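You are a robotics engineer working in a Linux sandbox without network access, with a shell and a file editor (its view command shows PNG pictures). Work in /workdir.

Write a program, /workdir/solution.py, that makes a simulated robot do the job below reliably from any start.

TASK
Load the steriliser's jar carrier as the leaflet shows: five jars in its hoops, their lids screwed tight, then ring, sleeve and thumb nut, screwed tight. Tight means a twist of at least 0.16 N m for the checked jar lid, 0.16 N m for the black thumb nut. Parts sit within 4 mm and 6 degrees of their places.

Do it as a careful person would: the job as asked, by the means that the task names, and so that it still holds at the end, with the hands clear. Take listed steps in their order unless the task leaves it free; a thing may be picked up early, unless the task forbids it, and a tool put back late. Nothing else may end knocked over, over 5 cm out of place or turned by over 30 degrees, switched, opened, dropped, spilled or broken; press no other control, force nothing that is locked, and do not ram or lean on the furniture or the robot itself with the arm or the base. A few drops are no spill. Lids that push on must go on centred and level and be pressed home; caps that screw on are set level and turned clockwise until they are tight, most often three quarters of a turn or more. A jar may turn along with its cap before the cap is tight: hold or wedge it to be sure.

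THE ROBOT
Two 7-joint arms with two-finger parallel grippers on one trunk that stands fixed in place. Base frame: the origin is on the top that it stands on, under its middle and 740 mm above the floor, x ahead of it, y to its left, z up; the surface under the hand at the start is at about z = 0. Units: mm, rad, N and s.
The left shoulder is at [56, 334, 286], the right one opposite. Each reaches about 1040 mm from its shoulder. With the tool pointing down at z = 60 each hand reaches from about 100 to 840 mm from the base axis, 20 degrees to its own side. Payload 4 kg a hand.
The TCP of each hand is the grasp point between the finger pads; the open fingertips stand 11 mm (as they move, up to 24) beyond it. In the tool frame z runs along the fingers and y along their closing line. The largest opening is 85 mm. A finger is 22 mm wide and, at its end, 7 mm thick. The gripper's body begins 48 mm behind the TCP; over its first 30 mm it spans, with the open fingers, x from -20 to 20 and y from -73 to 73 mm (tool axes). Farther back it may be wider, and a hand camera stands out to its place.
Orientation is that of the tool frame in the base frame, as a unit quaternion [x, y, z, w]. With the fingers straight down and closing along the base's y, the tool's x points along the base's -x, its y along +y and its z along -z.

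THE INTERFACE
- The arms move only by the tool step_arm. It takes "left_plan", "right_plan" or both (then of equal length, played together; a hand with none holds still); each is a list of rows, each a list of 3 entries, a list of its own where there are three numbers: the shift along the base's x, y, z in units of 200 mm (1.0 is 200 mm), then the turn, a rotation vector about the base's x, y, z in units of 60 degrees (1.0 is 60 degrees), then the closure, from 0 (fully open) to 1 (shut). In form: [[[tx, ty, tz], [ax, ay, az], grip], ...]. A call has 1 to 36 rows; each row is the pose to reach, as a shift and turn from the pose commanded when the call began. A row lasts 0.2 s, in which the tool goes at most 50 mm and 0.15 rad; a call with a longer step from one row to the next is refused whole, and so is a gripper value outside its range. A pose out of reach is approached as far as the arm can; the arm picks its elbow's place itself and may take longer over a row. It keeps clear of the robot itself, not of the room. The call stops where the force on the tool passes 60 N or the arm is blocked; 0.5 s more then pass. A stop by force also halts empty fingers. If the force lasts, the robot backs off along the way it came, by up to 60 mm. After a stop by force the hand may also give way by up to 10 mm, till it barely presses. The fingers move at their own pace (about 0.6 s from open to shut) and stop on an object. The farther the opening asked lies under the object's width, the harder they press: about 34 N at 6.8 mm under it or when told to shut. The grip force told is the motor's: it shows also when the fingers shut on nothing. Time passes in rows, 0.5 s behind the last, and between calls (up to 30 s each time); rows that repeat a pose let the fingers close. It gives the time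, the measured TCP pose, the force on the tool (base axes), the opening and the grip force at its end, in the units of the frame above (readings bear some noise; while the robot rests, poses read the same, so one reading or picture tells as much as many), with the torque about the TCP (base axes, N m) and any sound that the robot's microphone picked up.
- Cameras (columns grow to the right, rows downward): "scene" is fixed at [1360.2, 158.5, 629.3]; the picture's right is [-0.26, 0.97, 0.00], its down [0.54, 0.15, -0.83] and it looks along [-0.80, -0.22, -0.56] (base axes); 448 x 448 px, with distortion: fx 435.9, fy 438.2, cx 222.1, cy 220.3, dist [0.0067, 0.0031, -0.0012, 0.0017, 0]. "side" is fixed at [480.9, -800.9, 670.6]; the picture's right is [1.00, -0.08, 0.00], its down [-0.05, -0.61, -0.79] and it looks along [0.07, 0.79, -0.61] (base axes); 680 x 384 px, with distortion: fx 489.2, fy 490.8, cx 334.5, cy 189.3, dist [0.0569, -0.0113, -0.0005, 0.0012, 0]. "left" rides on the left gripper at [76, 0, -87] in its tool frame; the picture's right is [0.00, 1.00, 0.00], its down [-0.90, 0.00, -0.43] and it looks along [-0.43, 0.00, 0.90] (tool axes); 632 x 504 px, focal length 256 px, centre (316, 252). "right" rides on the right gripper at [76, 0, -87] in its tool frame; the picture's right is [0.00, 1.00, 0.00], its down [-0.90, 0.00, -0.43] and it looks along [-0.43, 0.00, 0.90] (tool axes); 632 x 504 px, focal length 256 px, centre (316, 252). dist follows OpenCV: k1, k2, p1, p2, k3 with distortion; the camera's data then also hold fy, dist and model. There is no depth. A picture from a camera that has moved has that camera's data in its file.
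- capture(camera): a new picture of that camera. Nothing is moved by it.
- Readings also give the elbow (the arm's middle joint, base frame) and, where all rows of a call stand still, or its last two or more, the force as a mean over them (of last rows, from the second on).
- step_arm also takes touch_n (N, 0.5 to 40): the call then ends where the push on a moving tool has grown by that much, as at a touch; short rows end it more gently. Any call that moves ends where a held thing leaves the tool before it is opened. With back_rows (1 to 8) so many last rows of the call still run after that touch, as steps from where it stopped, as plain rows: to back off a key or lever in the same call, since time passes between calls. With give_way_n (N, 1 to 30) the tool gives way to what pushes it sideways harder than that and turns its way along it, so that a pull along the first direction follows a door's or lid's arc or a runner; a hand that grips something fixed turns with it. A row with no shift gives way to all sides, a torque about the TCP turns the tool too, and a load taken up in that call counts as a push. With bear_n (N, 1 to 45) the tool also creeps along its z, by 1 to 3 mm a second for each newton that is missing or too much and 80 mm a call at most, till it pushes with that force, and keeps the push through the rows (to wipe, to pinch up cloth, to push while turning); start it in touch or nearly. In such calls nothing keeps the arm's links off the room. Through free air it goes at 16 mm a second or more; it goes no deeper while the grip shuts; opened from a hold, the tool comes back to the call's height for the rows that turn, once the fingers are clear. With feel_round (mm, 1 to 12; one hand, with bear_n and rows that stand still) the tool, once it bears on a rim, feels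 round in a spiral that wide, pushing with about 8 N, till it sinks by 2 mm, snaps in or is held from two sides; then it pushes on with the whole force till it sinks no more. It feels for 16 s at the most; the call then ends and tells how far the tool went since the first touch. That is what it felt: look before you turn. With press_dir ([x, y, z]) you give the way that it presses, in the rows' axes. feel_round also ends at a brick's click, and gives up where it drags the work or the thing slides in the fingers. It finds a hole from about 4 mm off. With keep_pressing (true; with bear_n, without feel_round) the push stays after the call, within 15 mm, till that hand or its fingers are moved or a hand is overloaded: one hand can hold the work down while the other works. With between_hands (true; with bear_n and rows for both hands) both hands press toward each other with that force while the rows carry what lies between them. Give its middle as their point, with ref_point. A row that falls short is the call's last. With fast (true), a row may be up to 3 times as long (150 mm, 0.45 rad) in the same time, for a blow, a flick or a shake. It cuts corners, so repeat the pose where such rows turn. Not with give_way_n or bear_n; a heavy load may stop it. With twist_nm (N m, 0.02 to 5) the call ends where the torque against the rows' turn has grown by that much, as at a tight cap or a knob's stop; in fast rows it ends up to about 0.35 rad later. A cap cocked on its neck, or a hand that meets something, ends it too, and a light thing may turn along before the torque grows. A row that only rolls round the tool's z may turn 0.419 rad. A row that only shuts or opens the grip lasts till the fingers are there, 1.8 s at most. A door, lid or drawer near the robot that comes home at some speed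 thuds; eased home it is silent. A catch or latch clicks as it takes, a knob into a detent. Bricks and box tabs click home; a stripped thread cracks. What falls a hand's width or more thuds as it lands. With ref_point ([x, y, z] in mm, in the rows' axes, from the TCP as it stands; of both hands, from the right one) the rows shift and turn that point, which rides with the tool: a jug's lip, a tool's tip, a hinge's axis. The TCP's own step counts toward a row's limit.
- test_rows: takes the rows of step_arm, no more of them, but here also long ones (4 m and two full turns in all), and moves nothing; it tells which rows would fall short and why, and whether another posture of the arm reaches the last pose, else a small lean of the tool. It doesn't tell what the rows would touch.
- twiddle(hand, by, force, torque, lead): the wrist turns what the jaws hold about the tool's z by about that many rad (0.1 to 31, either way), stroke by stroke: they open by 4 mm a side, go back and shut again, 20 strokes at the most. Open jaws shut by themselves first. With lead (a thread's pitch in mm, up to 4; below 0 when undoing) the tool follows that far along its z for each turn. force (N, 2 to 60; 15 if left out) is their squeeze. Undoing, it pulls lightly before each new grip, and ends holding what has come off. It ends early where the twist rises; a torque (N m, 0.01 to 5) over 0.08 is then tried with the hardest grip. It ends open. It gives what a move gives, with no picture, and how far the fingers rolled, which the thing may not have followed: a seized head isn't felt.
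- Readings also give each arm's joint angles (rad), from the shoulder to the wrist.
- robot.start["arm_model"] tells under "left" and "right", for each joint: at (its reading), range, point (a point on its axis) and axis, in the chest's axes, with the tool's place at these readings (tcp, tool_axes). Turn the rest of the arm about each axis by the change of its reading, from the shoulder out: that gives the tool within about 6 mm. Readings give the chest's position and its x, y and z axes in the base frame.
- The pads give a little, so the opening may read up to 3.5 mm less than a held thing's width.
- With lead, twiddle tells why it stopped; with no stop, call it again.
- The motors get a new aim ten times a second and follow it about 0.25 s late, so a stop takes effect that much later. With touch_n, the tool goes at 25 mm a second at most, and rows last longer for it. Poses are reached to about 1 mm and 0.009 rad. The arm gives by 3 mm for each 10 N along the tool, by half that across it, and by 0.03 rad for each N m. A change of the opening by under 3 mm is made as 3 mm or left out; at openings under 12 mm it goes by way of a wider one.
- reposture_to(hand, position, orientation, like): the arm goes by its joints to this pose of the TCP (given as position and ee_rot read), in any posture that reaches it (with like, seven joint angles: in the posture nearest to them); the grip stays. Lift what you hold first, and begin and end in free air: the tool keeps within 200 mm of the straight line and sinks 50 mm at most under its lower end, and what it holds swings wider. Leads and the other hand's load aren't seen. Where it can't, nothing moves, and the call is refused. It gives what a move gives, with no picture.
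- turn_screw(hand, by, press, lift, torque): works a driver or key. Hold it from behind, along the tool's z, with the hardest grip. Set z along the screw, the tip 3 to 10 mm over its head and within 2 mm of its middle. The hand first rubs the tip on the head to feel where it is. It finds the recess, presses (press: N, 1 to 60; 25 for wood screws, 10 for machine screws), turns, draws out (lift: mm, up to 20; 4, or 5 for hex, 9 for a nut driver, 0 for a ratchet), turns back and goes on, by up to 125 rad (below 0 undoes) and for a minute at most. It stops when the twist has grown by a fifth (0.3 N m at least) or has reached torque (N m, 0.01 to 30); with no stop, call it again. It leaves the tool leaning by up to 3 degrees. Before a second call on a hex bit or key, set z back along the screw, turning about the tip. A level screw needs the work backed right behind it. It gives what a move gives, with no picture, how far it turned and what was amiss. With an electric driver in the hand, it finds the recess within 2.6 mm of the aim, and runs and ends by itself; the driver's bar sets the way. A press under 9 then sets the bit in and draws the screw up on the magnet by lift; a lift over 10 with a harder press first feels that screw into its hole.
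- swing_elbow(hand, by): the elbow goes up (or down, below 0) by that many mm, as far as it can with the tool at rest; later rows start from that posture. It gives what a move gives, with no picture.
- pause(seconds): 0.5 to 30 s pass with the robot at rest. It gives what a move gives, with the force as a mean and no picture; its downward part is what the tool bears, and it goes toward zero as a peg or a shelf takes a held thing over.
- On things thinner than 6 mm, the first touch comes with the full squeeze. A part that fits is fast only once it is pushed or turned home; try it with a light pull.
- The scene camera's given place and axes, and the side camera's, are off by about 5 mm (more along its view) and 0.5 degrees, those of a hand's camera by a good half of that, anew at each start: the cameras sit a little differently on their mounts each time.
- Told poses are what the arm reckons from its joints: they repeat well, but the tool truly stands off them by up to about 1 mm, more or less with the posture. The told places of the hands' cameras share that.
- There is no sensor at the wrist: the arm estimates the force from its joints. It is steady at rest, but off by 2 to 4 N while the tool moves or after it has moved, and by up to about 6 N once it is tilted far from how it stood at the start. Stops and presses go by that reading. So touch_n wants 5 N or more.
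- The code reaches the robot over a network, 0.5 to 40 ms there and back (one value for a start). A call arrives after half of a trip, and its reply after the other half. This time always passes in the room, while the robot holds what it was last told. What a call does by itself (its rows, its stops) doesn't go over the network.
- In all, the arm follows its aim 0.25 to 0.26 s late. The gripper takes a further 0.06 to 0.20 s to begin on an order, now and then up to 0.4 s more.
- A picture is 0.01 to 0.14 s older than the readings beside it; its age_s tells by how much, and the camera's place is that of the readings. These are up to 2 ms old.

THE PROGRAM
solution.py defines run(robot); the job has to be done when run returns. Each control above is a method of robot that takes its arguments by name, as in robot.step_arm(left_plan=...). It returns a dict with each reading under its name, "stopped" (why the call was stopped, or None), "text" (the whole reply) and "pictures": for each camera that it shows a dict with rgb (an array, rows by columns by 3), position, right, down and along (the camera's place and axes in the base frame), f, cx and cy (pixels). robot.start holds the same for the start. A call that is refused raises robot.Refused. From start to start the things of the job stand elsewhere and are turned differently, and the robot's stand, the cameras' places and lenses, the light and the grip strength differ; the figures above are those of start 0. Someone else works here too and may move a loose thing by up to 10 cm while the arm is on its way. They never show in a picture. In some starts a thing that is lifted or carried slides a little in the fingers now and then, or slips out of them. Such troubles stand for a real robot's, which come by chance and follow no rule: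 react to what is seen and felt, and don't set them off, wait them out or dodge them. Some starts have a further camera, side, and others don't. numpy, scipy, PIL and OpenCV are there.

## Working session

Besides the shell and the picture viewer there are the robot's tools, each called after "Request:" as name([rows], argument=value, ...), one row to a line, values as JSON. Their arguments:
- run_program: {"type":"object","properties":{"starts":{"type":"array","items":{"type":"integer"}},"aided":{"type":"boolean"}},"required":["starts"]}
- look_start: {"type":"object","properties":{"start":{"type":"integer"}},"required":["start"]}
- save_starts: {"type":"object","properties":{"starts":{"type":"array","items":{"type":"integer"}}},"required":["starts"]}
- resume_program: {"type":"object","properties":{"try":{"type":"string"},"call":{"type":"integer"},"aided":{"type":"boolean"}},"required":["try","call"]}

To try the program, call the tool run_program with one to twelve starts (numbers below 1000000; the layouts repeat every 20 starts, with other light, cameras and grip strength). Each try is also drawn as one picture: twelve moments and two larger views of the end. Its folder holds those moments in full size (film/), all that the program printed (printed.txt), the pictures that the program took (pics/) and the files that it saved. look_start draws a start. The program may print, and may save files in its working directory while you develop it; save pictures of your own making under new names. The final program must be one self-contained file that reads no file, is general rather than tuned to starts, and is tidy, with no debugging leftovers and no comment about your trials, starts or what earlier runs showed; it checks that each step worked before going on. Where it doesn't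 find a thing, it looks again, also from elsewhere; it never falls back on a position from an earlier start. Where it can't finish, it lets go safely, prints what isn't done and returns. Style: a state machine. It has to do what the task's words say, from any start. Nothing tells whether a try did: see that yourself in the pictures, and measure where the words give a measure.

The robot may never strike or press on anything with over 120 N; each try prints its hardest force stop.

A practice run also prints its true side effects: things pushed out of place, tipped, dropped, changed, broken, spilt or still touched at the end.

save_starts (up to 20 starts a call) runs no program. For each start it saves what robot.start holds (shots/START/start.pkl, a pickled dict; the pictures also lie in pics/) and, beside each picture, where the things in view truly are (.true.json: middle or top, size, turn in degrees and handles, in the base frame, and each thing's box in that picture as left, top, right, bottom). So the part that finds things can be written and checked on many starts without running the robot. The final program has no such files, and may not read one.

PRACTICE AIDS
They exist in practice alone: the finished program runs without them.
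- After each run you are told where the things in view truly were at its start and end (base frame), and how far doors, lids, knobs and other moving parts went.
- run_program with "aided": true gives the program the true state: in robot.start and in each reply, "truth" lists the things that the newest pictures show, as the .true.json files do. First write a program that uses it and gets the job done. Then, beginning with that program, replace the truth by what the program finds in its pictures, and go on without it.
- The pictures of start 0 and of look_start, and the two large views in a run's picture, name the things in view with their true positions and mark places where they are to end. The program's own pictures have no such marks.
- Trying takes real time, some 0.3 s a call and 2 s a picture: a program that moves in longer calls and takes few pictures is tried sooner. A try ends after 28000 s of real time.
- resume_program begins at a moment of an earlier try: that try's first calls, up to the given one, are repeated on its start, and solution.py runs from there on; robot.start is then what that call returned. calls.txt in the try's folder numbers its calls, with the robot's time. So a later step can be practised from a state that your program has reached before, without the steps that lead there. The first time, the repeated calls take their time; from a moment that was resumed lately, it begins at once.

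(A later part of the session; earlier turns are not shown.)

```bash
cd /workdir; sed -n 420,510p src/f_job.py; cat src/c_view.py
```

```text
        self.hand.let_go()
        self.transfers += 1
        return self.inspect if self.transfers < MOST_TRANSFERS else self.leave

    def screw_nut(self):
        """Runs the nut down the post until the twist rises, and tries that once more."""
        nut = self.thing
        if not self.hand.grips(nut):
            self.take_hold(nut, -STROKE)
        hand, stops = self.hand, 0
        for _ in range(8):
            reply = self.rig.call("twiddle", hand=hand.side, by=20, lead=1.5, torque=NUT_TWIST, force=15)
            hand.aim, hand.asked = hand.pose, hand.opening
            stops = stops + 1 if "torque asked for" in (reply["stopped"] or "") else 0
            if stops == 2:
                break
        else:
            raise Trouble("the nut does not get tight")
        nut.tight = self.is_down(nut, 19, 3)
        if not nut.tight:
            return self.back_off
        nut.centre[2] = SCREWED_DOWN["nut"] + nut.height / 2
        hand.let_go()
        return self.inspect

    # ------------------------------------------------------------ when something went wrong, and at the end

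    def recover(self):
        """Puts down what the hand still holds, draws back, and has everything looked at again."""
        hand = self.hand
        self.doubt = None if self.world.board is None else hand.pose[0] + 20 * hand.pose[1][:, 2]
        self.draw_back()
        self.searches = min(self.searches, 1)
        return self.survey

    def draw_back(self):
        """Frees both hands and takes them out from between the things."""
        for hand in self.hand, self.hand.other:
            hand.aim = hand.pose
            if hand.load is not None and hand.grips(hand.load):
                self.put_down()
            if hand.load is not None:
                self.world.things.remove(hand.load)
                hand.load = None
            if room(self.world, [hand.pose], hand.opening)[0] < 25:
                hand.let_go()

    def put_down(self):
        """Sets the held part down where it was taken from, or else on another free place."""
        hand, thing = self.hand, self.hand.load
        spots = self.planner.spots(thing)
        if thing.tilt < 0.07:
            spots.insert(0, thing.foot)
        elif not hand.carried.tilt < 0.3 and self.world.relief(hand.carried.centre, 45, [thing]) <= BOARD_TOP:
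            spots = []
        for spot in spots:
            try:
                self.carry_to(Thing(thing.kind, spot + UP * thing.height / 2), CLEARANCE + 12)
                break
            except Trouble:
                if not hand.grips(thing):
                    break
        if hand.grips(thing):
            self.set_down()
        self.doubt = hand.pose[0]

    def leave(self):
        """Takes both hands clear, and tells what is not done."""
        try:
            self.draw_back()
            for hand in self.hand, self.hand.other:
                hand.park()
        except Exception as trouble:
            print("leave: %s" % trouble)
        left = ["%d %s not fitted" % (len(self.world.free_slots(kind)), kind)
                for kind in COUNTS if self.world.free_slots(kind)]
        left += ["%s not tight" % t.kind for t in self.world.fitted() if t.kind in SCREWED_DOWN and not t.tight]
        print("Not done: " + ", ".join(left) if left else "The carrier is loaded.")
        return None


def run(robot):
    Job(robot).run()


# ---------------------------------------------------------------- pictures

def blur(image, sigma):
    return cv2.GaussianBlur(image, (0, 0), sigma)


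def sample(image, u, v):
    """The image's values at two-dimensional arrays of columns and rows; zero outside."""
    u, v = np.asarray(u, np.float32), np.asarray(v, np.float32)
    return np.concatenate([cv2.remap(image, u[i:i + 30000], v[i:i + 30000], cv2.INTER_LINEAR)
                           for i in range(0, len(u), 30000)])


class View:
    """A picture of a hand's camera; mount is that camera's offset from its told place."""

    def __init__(self, picture, mount, opening):
        self.rgb, self.mount, self.opening = np.asarray(picture["rgb"], np.float32), mount, opening
        self.told = np.array(picture["position"], float), Rotation.from_matrix(
            np.array([picture[axis] for axis in ("right", "down", "along")]).T).as_matrix()
        self.focal, self.middle = float(picture["f"]), (float(picture["cx"]) - 0.5, float(picture["cy"]) - 0.5)
        self.edge_maps = {}
        self.clear = self.beside_fingers()

    def camera(self, mount=None):
        mount = self.mount if mount is None else mount
        return self.told[0] + self.told[1] @ mount[:3], self.told[1] @ rot(mount[3:])

    def pixels(self, local):
        return local[..., :2] / np.maximum(local[..., 2:], 5) * self.focal + self.middle

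    def project(self, points, mount=None):
        place, axes = self.camera(mount)
        return self.pixels((points - place) @ axes)

    def shows(self, point):
        return sample(self.clear, *self.project(point)[:, None, None])[0, 0] > 0.5

    def on_tool(self, points):
        """The pixels of points that are given in the tool frame."""
        return self.pixels(((points - LENS) @ LENS_AXES - self.mount[:3]) @ rot(self.mount[3:]))

    def fill(self, image, pixels, value):
        cv2.fillConvexPoly(image, cv2.convexHull(np.clip(pixels, -4000, 4000).round().astype(np.int32)), value)

    def beside_fingers(self):
        """One where the picture shows something else than the gripper."""
        clear = np.ones(self.rgb.shape[:2], np.float32)
        y, tip = self.opening / 2, fingertip(self.opening)
        pad = [(x, y + out, tip - back) for x in (-11.5, 11.5) for out, back in ((0, 0), (8, 0), (0, 40), (15, 38))]
        link = [(x, *yz) for x in (-20, 20) for yz in ((y + 2, tip - 40), (y + 16, tip - 38), (y + 34, tip - 52),
                                                       (4, -80), (72, -80))]
        for part in pad, link:
            for mirror in vec(1, 1, 1), vec(1, -1, 1):
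                self.fill(clear, self.on_tool(part * mirror), 0)
        clear[int(0.84 * len(clear)):] = 0
        return cv2.erode(clear, np.ones((5, 5)), borderValue=0)

    def beside(self, things):
        """One where the picture shows neither the gripper nor one of these things."""
        seen, (lens, axes) = self.clear.copy(), self.camera()
        for thing in things:
            centre, axis, radius, half = thing.cylinders()[0]
            rims = np.vstack([circle(centre + end * half * axis, axis, radius + 1, 16) for end in (-1, 1)])
            if ((rims - lens) @ axes[:, 2]).min() > 20:
                self.fill(seen, self.project(rims), 0)
        return seen

    def edges(self, scale):
        """Slopes of light, redness and yellowness, and the run of edges, relative to the contrast round about."""
        scale = scale or (1.4 if self.told[0][2] > 295 else 2.8)
        if scale not in self.edge_maps:
            red, green, blue = np.moveaxis(blur(self.rgb, scale), -1, 0)
            light = (red + green + blue) / 3
            slopes = [np.gradient(layer)[::-1] for layer in (light, (red - green) / (light + 25),
                                                             (green - blue) / (light + 25))]
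            slopes[0] = [slope / (light + 25) for slope in slopes[0]]
            maps, faint = [], (0.012 / scale) ** 2
            for x, y in slopes:
                contrast = np.sqrt(blur(x * x + y * y, 2.5 * scale) + faint)
                maps += [x / contrast, y / contrast]
            x, y = np.moveaxis(slopes, 1, 0)
            contrast = blur((x * x + y * y).sum(0), 2.5 * scale) + 3 * faint
            maps += [(x * x - y * y).sum(0) / contrast / 2, (x * y).sum(0) / contrast]
            self.edge_maps[scale] = np.dstack(maps[:4]), np.dstack(maps[4:])
        return self.edge_maps[scale]

    def along_edges(self, points, tangents, scale, seen):
        """The four kinds of edge across short pieces of line (camera axes first), and their length in sight."""
        depth = np.maximum(points[2], 20)
        x, y = points[0] / depth, points[1] / depth
        nx, ny = tangents[1] - y * tangents[2], x * tangents[2] - tangents[0]
        length = np.sqrt(nx * nx + ny * ny) + 1e-6
        nx, ny = nx / length, ny / length
        u, v = x * self.focal + self.middle[0], y * self.focal + self.middle[1]
        a, b = (sample(maps, u, v) for maps in self.edges(scale))
        found = (a[..., 0] * nx + a[..., 1] * ny, a[..., 2] * nx + a[..., 3] * ny, b[..., 0] * nx + b[..., 1] * ny,
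                 b[..., 2] * (nx * nx - ny * ny) + b[..., 3] * 2 * nx * ny)
        return found, sample(seen, u, v) * length * self.focal / depth * (points[2] > 20)

    def from_above(self, centre, half, step, hiding):
        """Brightness and validity of the picture, laid out on a level square."""
        offsets = np.arange(-half, half + step / 2, step)
        places = centre + np.stack(np.meshgrid(offsets, offsets, [0.0]), -1)[:, :, 0]
        u, v = np.moveaxis(self.project(places), -1, 0)
        return sample(self.rgb, u, v).mean(-1), sample(self.beside(hiding), u, v)


def climb(score, start, spread, rounds=14, count=160, seed=0):
    """Finds the highest score near start by sampling ever more closely round the best tries."""
    random, best, spread = np.random.default_rng(seed), np.array(start, float), np.array(spread, float)
    middle, shape = best, np.diag(spread)
    for _ in range(rounds):
        tries = np.vstack([best, middle, middle + random.normal(size=(count, len(best))) @ shape])
        values = score(tries)
        elite = tries[np.argsort(-values)[:count // 8]]
        best, middle = elite[0], elite.mean(0)
        covariance = 0.8 * np.cov(elite.T) + 0.2 * shape.T @ shape + np.diag((0.004 * spread) ** 2)
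        shape = np.linalg.cholesky(covariance).T
    return best, float(values.max())


# ---------------------------------------------------------------- the carrier, known by the holes in its plate

HOLES = np.array([(22 + 13.5 * k) * heading((j + k % 2 / 2) * FIFTH / (2 + k)) + UP * PLATE_TOP
                  for k in range(6) for j in range(10 + 5 * k)])


def dark_spots(view, centre, half, step, hiding=()):
    """How much each place at the plate's level looks like one of its holes, and whether it is in sight."""
    grey, seen = view.from_above(at_height(centre, PLATE_TOP), half, step, hiding)
    grey = np.log(grey + 12)
    spots = blur(grey, 4.5 / step) - blur(grey, 1.6 / step)
    seen = (blur(seen, 3 / step) > 0.9).astype(np.float32)
    return spots * seen / np.sqrt(blur(spots ** 2 * seen, 8 / step) + 0.03 ** 2), seen


def hole_places(tries):
    """The holes, as complex numbers, for tries of x, y and yaw."""
    return (tries[:, :1] + 1j * tries[:, 1:2]) + np.exp(1j * tries[:, 2:]) * (HOLES[:, 0] + 1j * HOLES[:, 1])


def match_holes(view, guess, reach, turn, hiding=()):
    """The carrier near a guess in one view, how surely it is there, and the pixels of the holes seen."""
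    half = PLATE_RADIUS + reach + 15
    spots, seen = dark_spots(view, guess.centre, half, 1.0, hiding)

    def score(tries):
        at = hole_places(tries) + half * (1 + 1j)
        return sample(spots, at.real, at.imag).sum(1) / np.sqrt(sample(seen, at.real, at.imag).sum(1) + 10)

    shifts = np.arange(-reach, reach + 0.1, 2.0)
    tries = np.stack(np.meshgrid(shifts, shifts, guess.yaw + np.arange(-turn, turn, 0.03)), -1).reshape(-1, 3)
    best, sureness = climb(score, tries[score(tries).argmax()], (1, 1, 0.015), 7, 64)
    at = hole_places(best[None])[0] + half * (1 + 1j)
    window = (np.arange(-3, 4) + 1j * np.arange(-3, 4)[:, None]).ravel()
    window = window[np.abs(window) < 3.5]
    for _ in range(4):
        weight = np.maximum(sample(spots, (at[:, None] + window).real, (at[:, None] + window).imag), 0) ** 2
        at = at + weight @ window / (weight.sum(1) + 1e-6)
    found = np.flatnonzero(weight.max(1) > 2.5)
    places = np.column_stack([at.real - half, at.imag - half, np.full(len(at), PLATE_TOP)]) + guess.centre
    return Flat(*(guess.centre[:2] + best[:2]), best[2]), sureness, (found, view.project(places[found]))


def carriers_in(view, centre, half):
    """The likeliest places of the carrier in a wide square."""
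    offsets = np.hypot(*np.meshgrid(*[np.arange(-104, 105, 2.0)] * 2))
    rings = np.cos(2 * np.pi * (offsets - 22) / 13.5) * (np.abs(offsets - 55.75) < 40.5)
    fit = cv2.filter2D(dark_spots(view, centre, half, 2.0)[0], -1, rings, borderType=cv2.BORDER_CONSTANT)
    for _ in range(3):
        row, column = np.unravel_index(fit.argmax(), fit.shape)
        cv2.circle(fit, (int(column), int(row)), 4, 0, -1)
        yield match_holes(view, Flat(centre[0] + 2 * column - half, centre[1] + 2 * row - half, 0), 4, FIFTH / 2)[:2]


def calibrate(views, carrier):
    """Corrects the mount of one hand's camera by its views of the carrier; gives the carrier as it sees it."""
    matches = [(view, *match_holes(view, carrier, 18, 0.05)) for view in views]
    matches = [(view, *holes) for view, _, sureness, holes in matches if sureness > 9]
    if len(matches) < 2:
        raise Trouble("the carrier's holes could not be made out")

    def misses(x):
        holes, slack = Flat(*x[6:9]).to_base(HOLES), x[9:].reshape(-1, 3)
        errors = [(view.project(holes[found] + off, x[:6]) - pixels).ravel()
                  for (view, found, pixels), off in zip(matches, slack)]
        errors = np.r_[np.concatenate(errors) / 0.4, slack.ravel() / 0.2]
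        return np.r_[errors / (1 + errors ** 2 / 2) ** 0.25, x[:3] / vec(1.6, 1.6, 3.4), x[3:6] / 0.004]

    x = least_squares(misses, np.r_[views[0].mount, carrier.centre[:2], carrier.yaw, np.zeros(3 * len(matches))],
                      x_scale="jac", max_nfev=40).x
    views[0].mount[:] = x[:6]
    for view in views:
        view.clear = view.beside_fingers()
    return Flat(*x[6:9])
```

```bash
cd /workdir; cat src/a_geom.py; sed -n 1,260p src/b_world.py
```

```text
import itertools
import math

import cv2
import numpy as np
from scipy import ndimage, sparse
from scipy.optimize import least_squares
from scipy.sparse.csgraph import dijkstra
from scipy.spatial.transform import Rotation

# ---------------------------------------------------------------- geometry

UP = np.array([0.0, 0.0, 1.0])
FINGERS_DOWN = np.diag([-1.0, 1.0, -1.0])
LENS = np.array([76.0, 0.0, -87.0])
LENS_AXES = np.array([[0, -0.9022, -0.4313], [1, 0, 0], [0, -0.4313, 0.9022]])


def vec(*values):
    return np.array(values, float)


def unit(v):
    return np.asarray(v, float) / max(np.linalg.norm(v), 1e-12)


def norm(v):
    return float(np.linalg.norm(v))


def rot(rotvec):
    return Rotation.from_rotvec(rotvec).as_matrix()


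def rotvec(matrix):
    return Rotation.from_matrix(matrix).as_rotvec()


def heading(angle):
    return vec(math.cos(angle), math.sin(angle), 0)


def bearing(v):
    return math.atan2(v[1], v[0])


def wrap(angle):
    return (angle + np.pi) % (2 * np.pi) - np.pi


def at_height(p, z):
    return vec(p[0], p[1], z)


def gap(a, b):
    """Distance between two places as seen from above."""
    return math.hypot(a[0] - b[0], a[1] - b[1])


def angle_between(a, b):
    return math.acos(float(np.clip(unit(a) @ unit(b), -1, 1)))


def swing(a, b):
    """The smallest rotation that takes direction a to direction b."""
    axis = np.cross(a, b)
    if norm(axis) < 1e-9:
        return np.eye(3) if np.dot(a, b) > 0 else rot(np.pi * across(a)[0])
    return rot(unit(axis) * angle_between(a, b))


def across(axis):
    """Two unit vectors at right angles to an axis and to each other."""
    u = unit(np.cross(axis, UP if abs(unit(axis)[2]) < 0.9 else vec(0, -1, 0)))
    return u, np.cross(unit(axis), u)


def tool(yaw, pitch=0.0):
    """Fingers down with the camera looking along yaw; pitch lifts the fingertips that way."""
    return rot(yaw * UP) @ rot(vec(0, -pitch, 0)) @ FINGERS_DOWN


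def skew(v):
    return np.array([[0, -v[2], v[1]], [v[2], 0, -v[0]], [-v[1], v[0], 0]], float)


class Chain:
    """Kinematics of one seven-joint arm, for many postures at once."""

    def __init__(self, model, chest):
        self.low, self.high = np.array(model["range"]).T
        self.axes = np.array([unit(a) for a in model["axis"]])
        self.points = np.array(model["point"]) + chest
        self.tcp = np.array(model["tcp"]) + chest
        self.frame = Rotation.from_matrix(np.array(model["tool_axes"]).T).as_matrix()
        p, R, points, axes = self.forward(-np.array(model["at"]))
        self.tcp, self.frame, self.points, self.axes = p[0], R[0], points[0], axes[0]
        self.shoulder = at_height(self.points[0], self.points[1][2])
        self.upper, self.fore = np.diff(self.points[[1, 3, 5], 2])
        self.hand = self.tcp[2] - self.points[5][2]
        self.signs = np.sign(self.axes.sum(1))

    def forward(self, q):
        """Tool place and axes, and a point and direction on each joint's axis."""
        q = np.atleast_2d(q)
        R, t = np.tile(np.eye(3), (len(q), 1, 1)), np.zeros((len(q), 3))
        points, axes = np.empty((len(q), 7, 3)), np.empty((len(q), 7, 3))
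        sin, cos = np.sin(q)[:, :, None, None], np.cos(q)[:, :, None, None]
        for i in range(7):
            points[:, i], axes[:, i] = R @ self.points[i] + t, R @ self.axes[i]
            K = skew(self.axes[i])
            R = R @ (np.eye(3) + sin[:, i] * K + (1 - cos[:, i]) * (K @ K))
            t = points[:, i] - R @ self.points[i]
        return R @ self.tcp + t, R @ self.frame, points, axes

    def refine(self, q, p, R, rounds=8):
        """The postures nearest to q that reach the pose, and which of them truly do."""
        q = np.atleast_2d(q).copy()
        for i in range(rounds + 1):
            tcp, frame, points, axes = self.forward(q)
            turn = Rotation.from_matrix(R @ frame.transpose(0, 2, 1)).as_rotvec()
            miss = np.hstack([(p - tcp) / 300, turn])
            good = np.abs(miss).max(1) < 2e-4
            if good.all() or i == rounds:
                break
            J = np.concatenate([np.cross(axes, tcp[:, None] - points) / 300, axes], axis=2)
            step = (J @ np.linalg.solve(J.transpose(0, 2, 1) @ J + 1e-5 * np.eye(6), miss[..., None]))[..., 0]
            q += step * np.minimum(1, 0.5 / np.maximum(np.abs(step).max(1, keepdims=True), 1e-9))
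        return q, good

    def slack(self, q):
        """How far the nearest joint is from its end."""
        return np.minimum(q - self.low, self.high - q).min(-1)

    def postures(self, p, R, swivels=np.radians(np.arange(-90, 91, 15))):
        """Postures that reach the pose, with the elbow swung to several places."""
        reach = p - self.hand * R[:, 2] - self.shoulder
        d = norm(reach)
        if not 235 < d < self.upper + self.fore - 4:
            return np.empty((0, 7))
        line = reach / d
        high = unit(UP - line[2] * line)
        along = (d * d + self.upper ** 2 - self.fore ** 2) / (2 * d)
        out = math.sqrt(self.upper ** 2 - along ** 2)
        upper = (along * line + out * (np.cos(swivels)[:, None] * high
                                       + np.sin(swivels)[:, None] * np.cross(line, high))) / self.upper
        fore = (reach - self.upper * upper) / self.fore
        hinge = np.cross(upper, fore)
        hinge /= np.linalg.norm(hinge, axis=1, keepdims=True)
        first = euler_zyz(np.stack([np.cross(hinge, upper), hinge, upper], axis=2))
        last = euler_zyz(np.stack([np.cross(hinge, fore), hinge, fore], axis=1) @ R @ self.frame.T)
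        bend = np.arccos(np.clip((upper * fore).sum(1), -1, 1))
        q = np.column_stack([first, bend, last])
        leaning_back = q * vec(1, -1, 1, 1, 1, 1, 1) + vec(np.pi, 0, np.pi, 0, 0, 0, 0)
        q = np.where((np.abs(q[:, 2]) > 2.4)[:, None], leaning_back, q)
        q, good = self.refine(wrap(q * self.signs), p, R)
        return q[good & (self.slack(q) > 0.04)]


def euler_zyz(R):
    return np.column_stack([np.arctan2(R[:, 1, 2], R[:, 0, 2]), np.arccos(np.clip(R[:, 2, 2], -1, 1)),
                            np.arctan2(R[:, 2, 1], -R[:, 2, 0])])


# ---------------------------------------------------------------- the things and the room they take

SIZES = {"jar": (27.0, 66.0), "lid": (26.0, 10.5), "ring": (74.0, 22.0), "sleeve": (10.0, 40.0), "nut": (16.0, 17.0),
         "post": (4.0, 70.0)}
COUNTS = {"jar": 5, "lid": 5, "ring": 1, "sleeve": 1, "nut": 1}
HUB_RADIUS, RING_THICKNESS = 11.0, 3.0
BOARD_TOP, BOARD_HALF = 12.0, vec(345, 170)
PLATE_TOP, PLATE_RADIUS = 20.4, 103.0
HOOP_TOP, HOOP_RADIUS, HOOP_CIRCLE = 48.0, 33.0, 66.0
POST_TOP, POST_RADIUS = 171.0, 4.0
SEATS = {"jar": PLATE_TOP, "lid": 80.3, "ring": 88.3, "sleeve": 110.3, "nut": 159.0}
ENTRIES = {"jar": HOOP_TOP, "lid": 86.4, "ring": POST_TOP, "sleeve": POST_TOP, "nut": POST_TOP, "post": POST_TOP}
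SCREWED_DOWN = {"lid": 77.8, "nut": 150.6}
LEAFLET_SIZE, LEAFLET_LEAN = vec(420, 193, 265), 133.0
EASY_REACH, TABLE_SIDE, SHELF_TOP = 695.0, 625.0, 385.0
FIFTH = 2 * np.pi / 5


class Trouble(Exception):
    """A step did not work out."""


class Thing:
    """A round part: its middle, its axis (foot to top), its turn about the vertical and its slot in the carrier."""

    def __init__(self, kind, centre, axis=UP, spin=0.0, slot=None):
        self.kind, self.centre, self.axis, self.spin = kind, np.array(centre, float), unit(axis), spin
        self.radius, self.height = SIZES[kind]
        self.slot, self.screwed, self.tight = slot, False, False

    def __repr__(self):
        return "%s at (%.1f, %.1f, %.1f), tilted %.0f deg" % (self.kind, *self.centre, math.degrees(self.tilt))

    @property
    def fitted(self):
        return self.slot is not None

    @property
    def flat(self):
        return self.kind in ("lid", "nut", "ring")

    @property
    def tilt(self):
        return angle_between(self.axis, UP)

    @property
    def leaning(self):
        return abs(math.sin(2 * self.tilt)) > 0.38

    @property
    def lying(self):
        return self.tilt > 0.7 and not self.flat

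    @property
    def look(self):
        """The name of its outline; a sleeve with one end raised shows that end as a standing one does."""
        return "lying " + self.kind if self.lying and (self.kind == "jar" or self.tilt > 1.35) else self.kind

    @property
    def top(self):
        return self.centre + self.axis * self.height / 2

    @property
    def foot(self):
        return self.centre - self.axis * self.height / 2

    @property
    def grip_width(self):
        return 2 * (HUB_RADIUS if self.kind == "ring" else self.radius)

    def moved(self, R, shift):
        spin = bearing(swing(UP, R @ self.axis).T @ R @ swing(UP, self.axis) @ heading(self.spin))
        return Thing(self.kind, R @ self.centre + shift, R @ self.axis, spin)

    def held_from(self, pose):
        """The same thing in the frame of a tool pose."""
        return self.moved(pose[1].T, -pose[1].T @ pose[0])

    def adopt(self, other):
        self.centre, self.axis, self.spin = other.centre, other.axis, other.spin

    def cylinders(self):
        if self.kind != "ring":
            return [(self.centre, self.axis, self.radius, self.height / 2)]
        return [(self.centre, self.axis, HUB_RADIUS, self.height / 2),
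                (self.foot + self.axis * RING_THICKNESS / 2, self.axis, self.radius, RING_THICKNESS / 2)]

    def shell(self):
        """Points on the outside, for clearance checks."""
        rims = [circle(c + a * h * end, a, r, 12 if r < 40 else 30)
                for c, a, r, h in self.cylinders() for end in ((-1, 0, 1) if h > 10 else (-1, 1))]
        return np.vstack(rims + [self.foot[None]])


def circle(centre, axis, radius, count):
    u, v = across(axis)
    t = np.arange(count)[:, None] * 2 * np.pi / count
    return centre + radius * (np.cos(t) * u + np.sin(t) * v)


class Flat:
    """The place and turn of something that stands level: carrier, board or leaflet."""

    def __init__(self, x, y, yaw):
        self.centre, self.yaw = vec(x, y, 0), float(yaw)

    def __repr__(self):
        return "(%.1f, %.1f), turned %.1f deg" % (*self.centre[:2], math.degrees(self.yaw))

    def to_base(self, local):
        return np.asarray(local) @ rot(self.yaw * UP).T + self.centre

    def to_local(self, points):
        return (np.asarray(points) - self.centre) @ rot(self.yaw * UP)


def box_distance(local, half):
    d = np.abs(local) - half
    return np.linalg.norm(np.maximum(d, 0), axis=-1) + np.minimum(d.max(-1), 0)


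class World:
    """What is known of the table."""

    def __init__(self):
        self.things = []
        self.carrier = self.board = self.leaflet = None
        self.pegs = []

    def of(self, kind, fitted=None):
        return [t for t in self.things if t.kind == kind and fitted in (None, t.fitted)]

    def fitted(self):
        return [t for t in self.things if t.fitted]

    def in_slot(self, kind, slot):
        return next((t for t in self.of(kind) if t.slot == slot), None)

    def free_slots(self, kind):
        return [slot for slot in range(COUNTS[kind]) if self.in_slot(kind, slot) is None]

    def hoop(self, slot):
        return self.carrier.centre + HOOP_CIRCLE * heading(self.carrier.yaw + slot * FIFTH)

    def seat(self, kind, slot):
        """A part as it stands when it has just been set in its slot."""
        place = self.hoop(slot) if kind in ("jar", "lid") else self.carrier.centre
        if kind == "lid" and self.in_slot("jar", slot):
            place = self.in_slot("jar", slot).centre
        return Thing(kind, at_height(place, SEATS[kind] + SIZES[kind][1] / 2), UP, self.carrier.yaw, slot)

    def move_carrier(self, carrier):
        """Takes a new place of the carrier over, for the parts in it as well."""
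        old = self.carrier or carrier
        self.carrier = Flat(*carrier.centre[:2], old.yaw + wrap(5 * (carrier.yaw - old.yaw)) / 5)
        R = rot((self.carrier.yaw - old.yaw) * UP)
        for thing in self.fitted():
            thing.adopt(thing.moved(R, carrier.centre - R @ old.centre))

    def ring_turn(self, ring):
        """How far the ring's spokes are turned from the hoops."""
        return wrap(5 * (ring.spin - self.carrier.yaw)) / 5

    def within_board(self, p):
        """How far a place lies inside the board's edge; below zero outside."""
        return -float(box_distance(self.board.to_local(p)[:2], BOARD_HALF))

    def floor(self, p):
        return BOARD_TOP if self.within_board(p) > 0 else 0.0

    def distance(self, points, skip=()):
        """Distance of points from the nearest thing; skip may name things, "floor" and "carrier"."""
        shapes = [(vec(-90, 0, 330), unit(vec(-0.3, 0, 1)), 75, 400), (vec(0, 0, 45), UP, 75, 45)]
        shapes += [c for t in self.things if t not in skip for c in t.cylinders()]
        shapes += [(at_height(peg, 19), UP, 5, 7) for peg in self.pegs]
        if self.carrier is not None and "carrier" not in skip:
            standing = [(self.carrier.centre, PLATE_RADIUS, PLATE_TOP), (self.carrier.centre, POST_RADIUS, POST_TOP)]
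            standing += [(self.hoop(slot), HOOP_RADIUS, HOOP_TOP) for slot in range(COUNTS["jar"])]
            shapes += [(at_height(place, top / 2), UP, radius, top / 2) for place, radius, top in standing]
        centres, axes, radii, halves = (np.array(column) for column in zip(*shapes))
        flat = points.reshape(-1, 3)
        along = flat @ axes.T - (centres * axes).sum(1)
        square = (flat ** 2).sum(1)[:, None] - 2 * flat @ centres.T + (centres ** 2).sum(1)
        side, end = np.sqrt(np.maximum(square - along ** 2, 0)) - radii, np.abs(along) - halves
        d = np.where((side > 0) & (end > 0), np.sqrt(side ** 2 + end ** 2), np.maximum(side, end)).min(1)
        d = np.minimum(d, np.maximum(TABLE_SIDE - np.abs(flat[:, 1]), flat[:, 2] - SHELF_TOP))
        if "floor" not in skip:
            d = np.minimum(d, flat[:, 2])
            if self.board is not None:
                d = np.minimum(d, box_distance(self.board.to_local(flat), vec(*BOARD_HALF, BOARD_TOP)))
        return np.minimum(d, self.leaflet_distance(flat)).reshape(points.shape[:-1])

    def relief(self, places, reach, skip=()):
        """Height of the highest thing within reach of each place."""
        places = np.pad(places[..., :2], [(0, 0)] * (places.ndim - 1) + [(0, 1)])
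        discs = [(vec(60, 330, 0), 65, 400), (vec(60, -330, 0), 65, 400), (vec(0, 0, 0), 90, 400),
                 (self.carrier.centre, PLATE_RADIUS, HOOP_TOP), (self.carrier.centre, POST_RADIUS, POST_TOP)]
        discs += [(peg, 5, 26) for peg in self.pegs]
        for centre, axis, radius, half in [c for t in self.things if t not in skip for c in t.cylinders()]:
            lean = math.hypot(*axis[:2])
            discs.append((centre, math.hypot(radius, half * lean), centre[2] + half * abs(axis[2]) + radius * lean))
        height = np.where(box_distance(self.board.to_local(places)[..., :2], BOARD_HALF) < reach, BOARD_TOP, 0.0)
        for centre, radius, top in discs:
            near = np.linalg.norm(places[..., :2] - centre[:2], axis=-1) < radius + reach
            height = np.where(near, np.maximum(height, top), height)
        near = box_distance(self.leaflet.to_local(places)[..., :2], LEAFLET_SIZE[:2] / 2) < reach + 25
        return np.where(near, LEAFLET_SIZE[2], height)

    def low_way(self, start, goal, reach, skip, shoulder, cell=10.0):
        """A way, as seen from above, that keeps over low ground, over the board and within an arm's reach."""
        low = np.minimum(start, goal)[:2] - 260
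        count = ((np.maximum(start, goal)[:2] + 260 - low) / cell).astype(int)
        places = low + cell * np.stack(np.indices(count), axis=-1)
        inside = -box_distance(self.board.to_local(np.pad(places, ((0, 0), (0, 0), (0, 1))))[..., :2], BOARD_HALF)
        toll = 1 + np.clip(1 - inside / 50, 0, 3) + np.maximum(self.relief(places, reach + 7, skip) - 14, 0) / 6
        farthest = max(EASY_REACH, gap(start, shoulder), gap(goal, shoulder))
        toll += np.maximum(np.linalg.norm(places - shoulder[:2], axis=-1) - farthest, 0)
        index = np.arange(toll.size).reshape(toll.shape)[2:-2, 2:-2].ravel()
        hops = [(0, 1), (1, 0), (1, 1), (1, -1), (1, 2), (1, -2), (2, 1), (2, -1)]
        ends = np.concatenate([index + i * count[1] + j for i, j in hops])
        lengths = np.repeat([math.hypot(*hop) for hop in hops], len(index))
        index = np.tile(index, len(hops))
        graph = sparse.csr_matrix((lengths * (toll.flat[index] + toll.flat[ends]), (index, ends)), (toll.size,) * 2)
        first, last = (np.ravel_multi_index(np.round((p[:2] - low) / cell).astype(int), count) for p in (start, goal))
        before = dijkstra(graph, False, first, return_predecessors=True)[1]
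        nodes = [last]
        while nodes[-1] != first:
            nodes.append(before[nodes[-1]])
        way = np.vstack([start[:2], places.reshape(-1, 2)[nodes[-2:0:-1]], goal[:2]])
        way[1:-1] = ndimage.uniform_filter1d(way, 3, axis=0)[1:-1]
        return way

    def leaflet_distance(self, points):
        """The leaflet leans back towards its +y; until it is found it may be anywhere."""
        _, depth, height = LEAFLET_SIZE
        if self.leaflet is None:
            return points[:, 2] - height + 10
        local = self.leaflet.to_local(points)
        face = (local + (0, depth / 2, 0)) @ unit(vec(0, -height, LEAFLET_LEAN))
        return np.maximum(box_distance(local - UP * height / 2, LEAFLET_SIZE / 2), face) - 4


# ---------------------------------------------------------------- the arms

FULL_OPENING, SQUEEZE, RETREAT = 85.0, 8.0, 50.0


def fingertip(opening):
    """How far the fingertips stand beyond the TCP."""
    return float(np.interp(opening, [0, 20, 32, 52, 60, 72, 85], [24, 24, 23.3, 20.5, 18.7, 15.4, 11]))


def hand_spheres(opening):
    """Spheres (x, y, z, radius) in the tool frame that cover the gripper."""
    y, tip, shut = opening / 2, fingertip(opening), 1 - opening / FULL_OPENING
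    half = [(x, y + out, tip - back, 0) for x in (-11, 0, 11)
            for out, back in ((0, 0), (7, 0), (0, 12), (12, 10), (0, 25), (13, 24), (0, 38), (14, 38))]
    outer = np.linspace(vec(y + 24, tip - 54), vec(62 - 7 * shut ** 2, -88 + 23 * shut), 4)
```

```bash
cd /workdir; sed -n 260,560p src/b_world.py
```

```text
    outer = np.linspace(vec(y + 24, tip - 54), vec(62 - 7 * shut ** 2, -88 + 23 * shut), 4)
    inner = np.linspace(vec(y + 8, tip - 48), vec(13, -82), 4)
    half += [(x, a, b, 10) for x in (-8, 8) for a, b in np.vstack([outer, inner])]
    half += [(0, 10, -66, 18), (0, 28, -82, 20), (-42, 4, -92, 15), (-42, 4, -110, 15), (58, 24, -153, 25)]
    half += [(27 * math.cos(a), 27 * math.sin(a), -108, 13) for a in np.radians([22, 67, 112, 157])]
    middle = [(82, 0, -99, 20), (52, 0, -114, 11), (58, 0, -153, 25)]
    middle += [(0, 0, z, 41) for z in (-135, -170, -205, -240, -275)]
    return np.vstack([half, np.array(half) * vec(1, -1, 1, 1), middle])


def link_spheres(points):
    """Centres and radii of spheres that cover the links, from the foot to the wrist."""
    shoulder, elbow, wrist = points[:, 1], points[:, 3], points[:, 5]
    foot = points[:, 0] * vec(1, 1, 0)
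    centres = [foot + UP * z for z in (25, 70, 115, 160, 205)] + [shoulder]
    centres += [shoulder + (elbow - shoulder) * k / 7 for k in range(1, 8)]
    centres += [elbow + (wrist - elbow) * k / 6 for k in range(1, 7)]
    radii = vec(58, 58, 56, 56, 62, 80, 70, 60, 54, 54, 58, 66, 76, 64, 54, 48, 48, 52, 60)
    return np.stack(centres, axis=1), radii


def between(start, end, count):
    """Evenly spaced poses after start, up to end."""
    turn = rotvec(end[1] @ start[1].T)
    return [(start[0] + (end[0] - start[0]) * k / count, rot(turn * k / count) @ start[1])
            for k in range(1, count + 1)]


def steps_between(start, end, shift, turn):
    return int(max(norm(end[0] - start[0]) / shift, norm(rotvec(end[1] @ start[1].T)) / turn)) + 1


class Rig:
    """The robot with its newest reading."""

    def __init__(self, robot, world):
        self.robot, self.world, self.reading = robot, world, robot.start
        self.hands = [Hand(self, "left"), Hand(self, "right")]

    def call(self, name, **arguments):
        try:
            reply = getattr(self.robot, name)(**arguments)
        except self.robot.Refused as refusal:
            raise Trouble("%s was refused: %s" % (name, refusal))
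        self.reading = {**self.reading, **reply}
        return reply


class Hand:
    """One arm: where it can go without touching anything, and moving it there."""

    def __init__(self, rig, side):
        self.rig, self.world, self.side = rig, rig.world, side
        self.chain = Chain(rig.reading["arm_model"][side], np.array(rig.reading["chest position"]))
        self.aim, self.asked = self.pose, self.opening
        self.load = self.held = None
        self.mount = np.zeros(6)
        way = 1 if side == "left" else -1
        self.parked = min(self.chain.postures(vec(300, 500 * way, 410), tool(-0.6 * way)), key=lambda q: abs(q[2]))
        self.random = np.random.default_rng(0)

    def read(self, name):
        return np.array(self.rig.reading["%s_%s" % (self.side, name)], float)

    @property
    def pose(self):
        return self.read("position"), Rotation.from_quat(self.read("ee_rot")).as_matrix()

    @property
    def joints(self):
        return self.read("joint angles")

    @property
    def opening(self):
        return float(self.read("gripper_width"))

    def twist_about(self, place):
        """The torque on the tool about the vertical through a place."""
        return float((self.read("torque") + np.cross((self.pose[0] - place) / 1000, self.read("wrist_force")))[2])

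    @property
    def carried(self):
        return self.held.moved(self.pose[1], self.pose[0])

    def take(self, thing):
        """Notes that the fingers have closed on a thing, which centres it between them."""
        self.load, self.held = thing, thing.held_from(self.pose)
        spin = self.carried.spin
        self.held.centre[1], self.held.axis = 0, unit(self.held.axis * (1, 0, 1))
        self.held = Thing(thing.kind, self.carried.centre, self.carried.axis, spin).held_from(self.pose)

    def grips(self, thing):
        """Whether the fingers press on something as wide as this thing."""
        return self.read("gripper_force") > 10 and -4 < self.opening - thing.grip_width < 3

    def look(self):
        return View(self.rig.call("capture", camera=self.side)["pictures"][self.side], self.mount, self.opening)

    @property
    def other(self):
        return next(hand for hand in self.rig.hands if hand is not self)

    def spheres(self, q, opening=None):
        p, R, points, _ = self.chain.forward(q)
        hand = hand_spheres(self.opening if opening is None else opening)
        links, radii = link_spheres(points)
        return p[:, None] + hand[:, :3] @ R.transpose(0, 2, 1), hand[:, 3], links, radii

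    def link_room(self, q, beside=None):
        """Room from the arm's links to the things and to the robot itself, the other arm being parked or beside."""
        hand, hand_radii, links, radii = self.spheres(q)
        room = (self.world.distance(links[:, 6:]) - radii[6:]).min(1)
        big = hand_radii >= 15
        moving, moving_radii = np.hstack([links[:, 6:], hand[:, big]]), np.r_[radii[6:], hand_radii[big]]
        own = np.linalg.norm(moving[:, 11:, None] - links[:, None, :8], axis=-1) - moving_radii[11:, None] - radii[:8]
        theirs, _, their_links, _ = self.other.spheres(self.other.parked if beside is None else beside)
        fixed = np.vstack([their_links[0], theirs[0, big]])
        fixed_radii = np.r_[radii[:6] - 10, radii[6:] + 25, hand_radii[big] + 25]
        apart = np.linalg.norm(moving[:, :, None] - fixed, axis=-1) - moving_radii[:, None] - fixed_radii
        return np.minimum(room, np.minimum(own.min((1, 2)) + 10, apart.min((1, 2))))

    def travel_room(self, q):
        """Room of the whole arm with its load."""
        p, R, _, _ = self.chain.forward(q)
        hand = hand_spheres(self.opening)
        if self.load is not None:
            hand = np.vstack([hand, np.pad(self.held.shell(), ((0, 0), (0, 1)))])
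        points = p[:, None] + hand[:, :3] @ R.transpose(0, 2, 1)
        room = (self.world.distance(points, [self.load]) - hand[:, 3]).min(1)
        return np.minimum(room, self.link_room(q, self.other.joints))

    def follow(self, q, poses, spare=1.0):
        """Of postures at the first pose, those that get along straight lines through the others with some spare."""
        start = q = q[self.link_room(q) > 2 + 5 * spare] if len(q) else q
        slack = self.chain.slack(q)
        for a, b in zip(poses, poses[1:]):
            for p, R in between(a, b, steps_between(a, b, 60, 0.5)):
                if not len(q):
                    break
                q, good = self.chain.refine(q, p, R)
                good &= (self.chain.slack(q) > 0.05 + 0.07 * spare) & (q[:, 3] > 0.25 + 0.2 * spare)
                good &= self.link_room(q) > 2 + 5 * spare
                start, q, slack = start[good], q[good], np.minimum(slack, self.chain.slack(q))[good]
        return start, slack

    def posture_for(self, poses, origin=None):
        """The best posture from which to go through these poses, and its cost; None where there is none."""
        q, slack = self.follow(self.chain.postures(*poses[0]), poses)
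        if not len(q):
            return None, math.inf
        origin = self.joints if origin is None else origin
        change = np.abs(q - origin)
        cost = (change.max(1) + 0.15 * change.sum(1) + 0.8 * np.abs(q[:, 2]) + 6 * np.maximum(0.3 - slack, 0)
                + 3 * np.maximum(0.7 - q[:, 3], 0) + np.maximum(50 - self.link_room(q), 0) / 25)
        return q[cost.argmin()], float(cost.min())

    def trace(self, poses, **stops):
        """Passes through poses, one in each row; tells whether a stop that was asked for ended that."""
        grip = float(np.clip(1 - self.asked / FULL_OPENING, 0, 1))
        for first in range(0, len(poses), 36):
            part, (p, R) = poses[first:first + 36], self.aim
            rows = [[((q - p) / 200).tolist(), (rotvec(S @ R.T) / (np.pi / 3)).tolist(), grip] for q, S in part]
            stopped = self.rig.call("step_arm", **{self.side + "_plan": rows}, **stops)["stopped"]
            if not stops and not stopped and not self.is_at(part[-1]):
                self.rig.call("pause", seconds=1.0)
            missed = not stops and not self.is_at(part[-1])
            self.aim = self.pose if stopped or missed or "bear_n" in stops else part[-1]
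            if missed or stopped and (not stops or self.load is not None and "left the tool" in stopped):
                raise Trouble("the %s hand did not get where it was sent (%s)" % (self.side, stopped))
            if stopped:
                return True
        return False

    def is_at(self, pose):
        return norm(self.pose[0] - pose[0]) < 3.5 and norm(rotvec(self.pose[1] @ pose[1].T)) < 0.04

    def line(self, p=None, R=None, opening=None, pace=45.0, turn=0.14, dwell=0, **stops):
        goal = (self.aim[0] if p is None else np.array(p, float), self.aim[1] if R is None else R)
        self.asked = self.asked if opening is None else float(np.clip(opening, 0, FULL_OPENING))
        return self.trace(between(self.aim, goal, steps_between(self.aim, goal, pace, turn)) + [goal] * dwell, **stops)

    def set_opening(self, opening):
        self.line(opening=opening, dwell=1, twist_nm=2)

    def reach(self, pose):
        """Brings the open fingers round a thing, and stops if they meet it."""
        if self.line(*pose, pace=8, touch_n=10) and norm(self.pose[0] - pose[0]) > 3:
            raise Trouble("the %s fingers met something on their way" % self.side)

    def grip(self, thing):
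        self.set_opening(thing.grip_width - SQUEEZE)
        if not self.grips(thing):
            raise Trouble("the %s fingers did not close on the %s" % (self.side, thing.kind))

    def let_go(self, back=RETREAT):
        """Opens the fingers and draws them back along themselves, and off the post if they are round that."""
        if self.read("gripper_force") > 5:
            self.set_opening(self.opening + 11)
        self.load = None
        p = self.aim[0] - back * self.aim[1][:, 2]
        if self.world.carrier is not None and gap(p, self.world.carrier.centre) < 25:
            p[2] = max(p[2], POST_TOP + 44)
        if self.line(p, pace=30, twist_nm=2):
            self.line(p, pace=30, twist_nm=2)

    def free_between(self, a, b, room):
        """Whether the way keeps the wanted room, or near its two ends at least the room that there is."""
        count = int(np.abs(b - a).max() / 0.12 + np.abs(b - a)[:4].max() / 0.03) + 2
        q = np.linspace(a, b, count)
        moved = np.linalg.norm(self.chain.forward(q)[0][:, None] - room[0], axis=-1)
        needed = np.minimum(room[2], (room[1] + 0.025 * min(room[2], 6) * moved).min(1))
        return all((self.travel_room(q[i::4]) >= needed[i::4]).all() for i in range(min(4, count)))

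    def raised(self, q, lift):
        """A posture like q with the hand higher, or as much of that as the arm allows."""
        p, R, _, _ = self.chain.forward(q)
        up, good = self.chain.refine(q, p[0] + UP * lift, R[0], 14)
        if good[0] and self.chain.slack(up)[0] > 0.08 and up[0, 3] > 0.25:
            return up[0]
        return q - vec(0, np.sign(q[1]) * lift / max(gap(p[0], self.chain.shoulder), 300), 0, 0, 0, 0, 0)

    def route(self, goal, margin):
        """Postures to pass on a free way to the goal posture."""
        start = self.joints
        ends = np.array([start, goal])
        room = (self.chain.forward(ends)[0], self.travel_room(ends) - (1 if margin > 2 else 5), margin)
        if room[1][1] < -4 * (margin <= 2):
            return None

        def shortened(way):
            kept = [way[0]]
            for here, after in zip(way[1:], way[2:]):
                if not self.free_between(kept[-1], after, room):
                    kept.append(here)
            return kept[1:] + [goal]

        if self.free_between(start, goal, room):
            return [goal]
        heights = room[0][:, 2]
        for level in sorted(set(heights.max() + vec(0, 45, 100)) | {240, 300, 370, 440}):
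            tops = [self.raised(q, level - z) if level > z + 10 else q for q, z in zip((start, goal), heights)]
            way = [start, *tops, goal]
            if all(a is b or self.free_between(a, b, room) for a, b in zip(way, way[1:])):
                return shortened(way)
        way = self.explored(start, goal, room)
        return way and shortened(way)

    def explored(self, start, goal, room):
        """A way found by growing short free steps at random from both ends until they can be joined, or None."""
        trees = [[[q]] + [[q, up] for up in (self.raised(q, lift) for lift in (40, 120, 240))
                          if self.free_between(q, up, room)] for q in (start, goal)]
        for k in range(400):
            own, other = trees[k % 2], trees[1 - k % 2]
            aim = (start + goal) / 2 + self.random.normal(size=7) * vec(0.9, 0.6, 0.9, 0.6, 0.8, 0.7, 1)
            way = min(own, key=lambda way: norm(way[-1] - aim))
            q = way[-1] + 0.5 * unit(aim - way[-1])
            if self.chain.slack(q) > 0.1 and q[3] > 0.3 and self.free_between(way[-1], q, room):
                own.append(way + [q])
                rest = min(other, key=lambda way: norm(way[-1] - q))
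                if self.free_between(q, rest[-1], room):
                    return (own[-1] + rest[::-1])[::-1 if k % 2 else 1]
        return None

    def travel(self, goal):
        """Goes to a posture through free air, in pieces short enough to be followed as planned."""
        way = self.route(goal, 25) or self.route(goal, 14) or self.route(goal, 6) or self.route(goal, 1)
        if way is None:
            raise Trouble("the %s arm has no free way" % self.side)
        for q in way:
            start = self.joints
            if np.abs(q - start).max() < 0.01:
                continue
            for piece in np.linspace(start, q, self.pieces(start, q) + 1)[1:]:
                p, R, _, _ = self.chain.forward(piece)
                stopped = self.rig.call("reposture_to", hand=self.side, position=p[0].tolist(), like=piece.tolist(),
                                        orientation=Rotation.from_matrix(R[0]).as_quat().tolist())["stopped"]
                self.aim = (p[0], R[0])
                if stopped or norm(self.pose[0] - p[0]) > 4:
                    self.aim = self.pose
                    raise Trouble("the %s arm was held up on its way (%s)" % (self.side, stopped))

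    def pieces(self, a, b):
        for count in range(1, 6):
            path = self.chain.forward(np.linspace(a, b, 8 * count + 1))[0]
            parts = [path[8 * i:8 * i + 9] for i in range(count)]
            if all(np.linalg.norm(part - np.linspace(part[0], part[-1], 9), axis=1).max() < 130
                   and part[:, 2].min() > min(part[0, 2], part[-1, 2]) - 30 for part in parts):
                return count
        return 6

    def park(self):
        if norm(self.pose[0] - self.chain.forward(self.parked)[0][0]) > 10:
            self.travel(self.parked)

    def go(self, poses):
        """Goes to the first of these poses in a posture from which the others can be reached."""
        q, _ = self.posture_for(poses)
        if q is None:
            raise Trouble("the %s hand cannot reach there" % self.side)
        self.travel(q)
```

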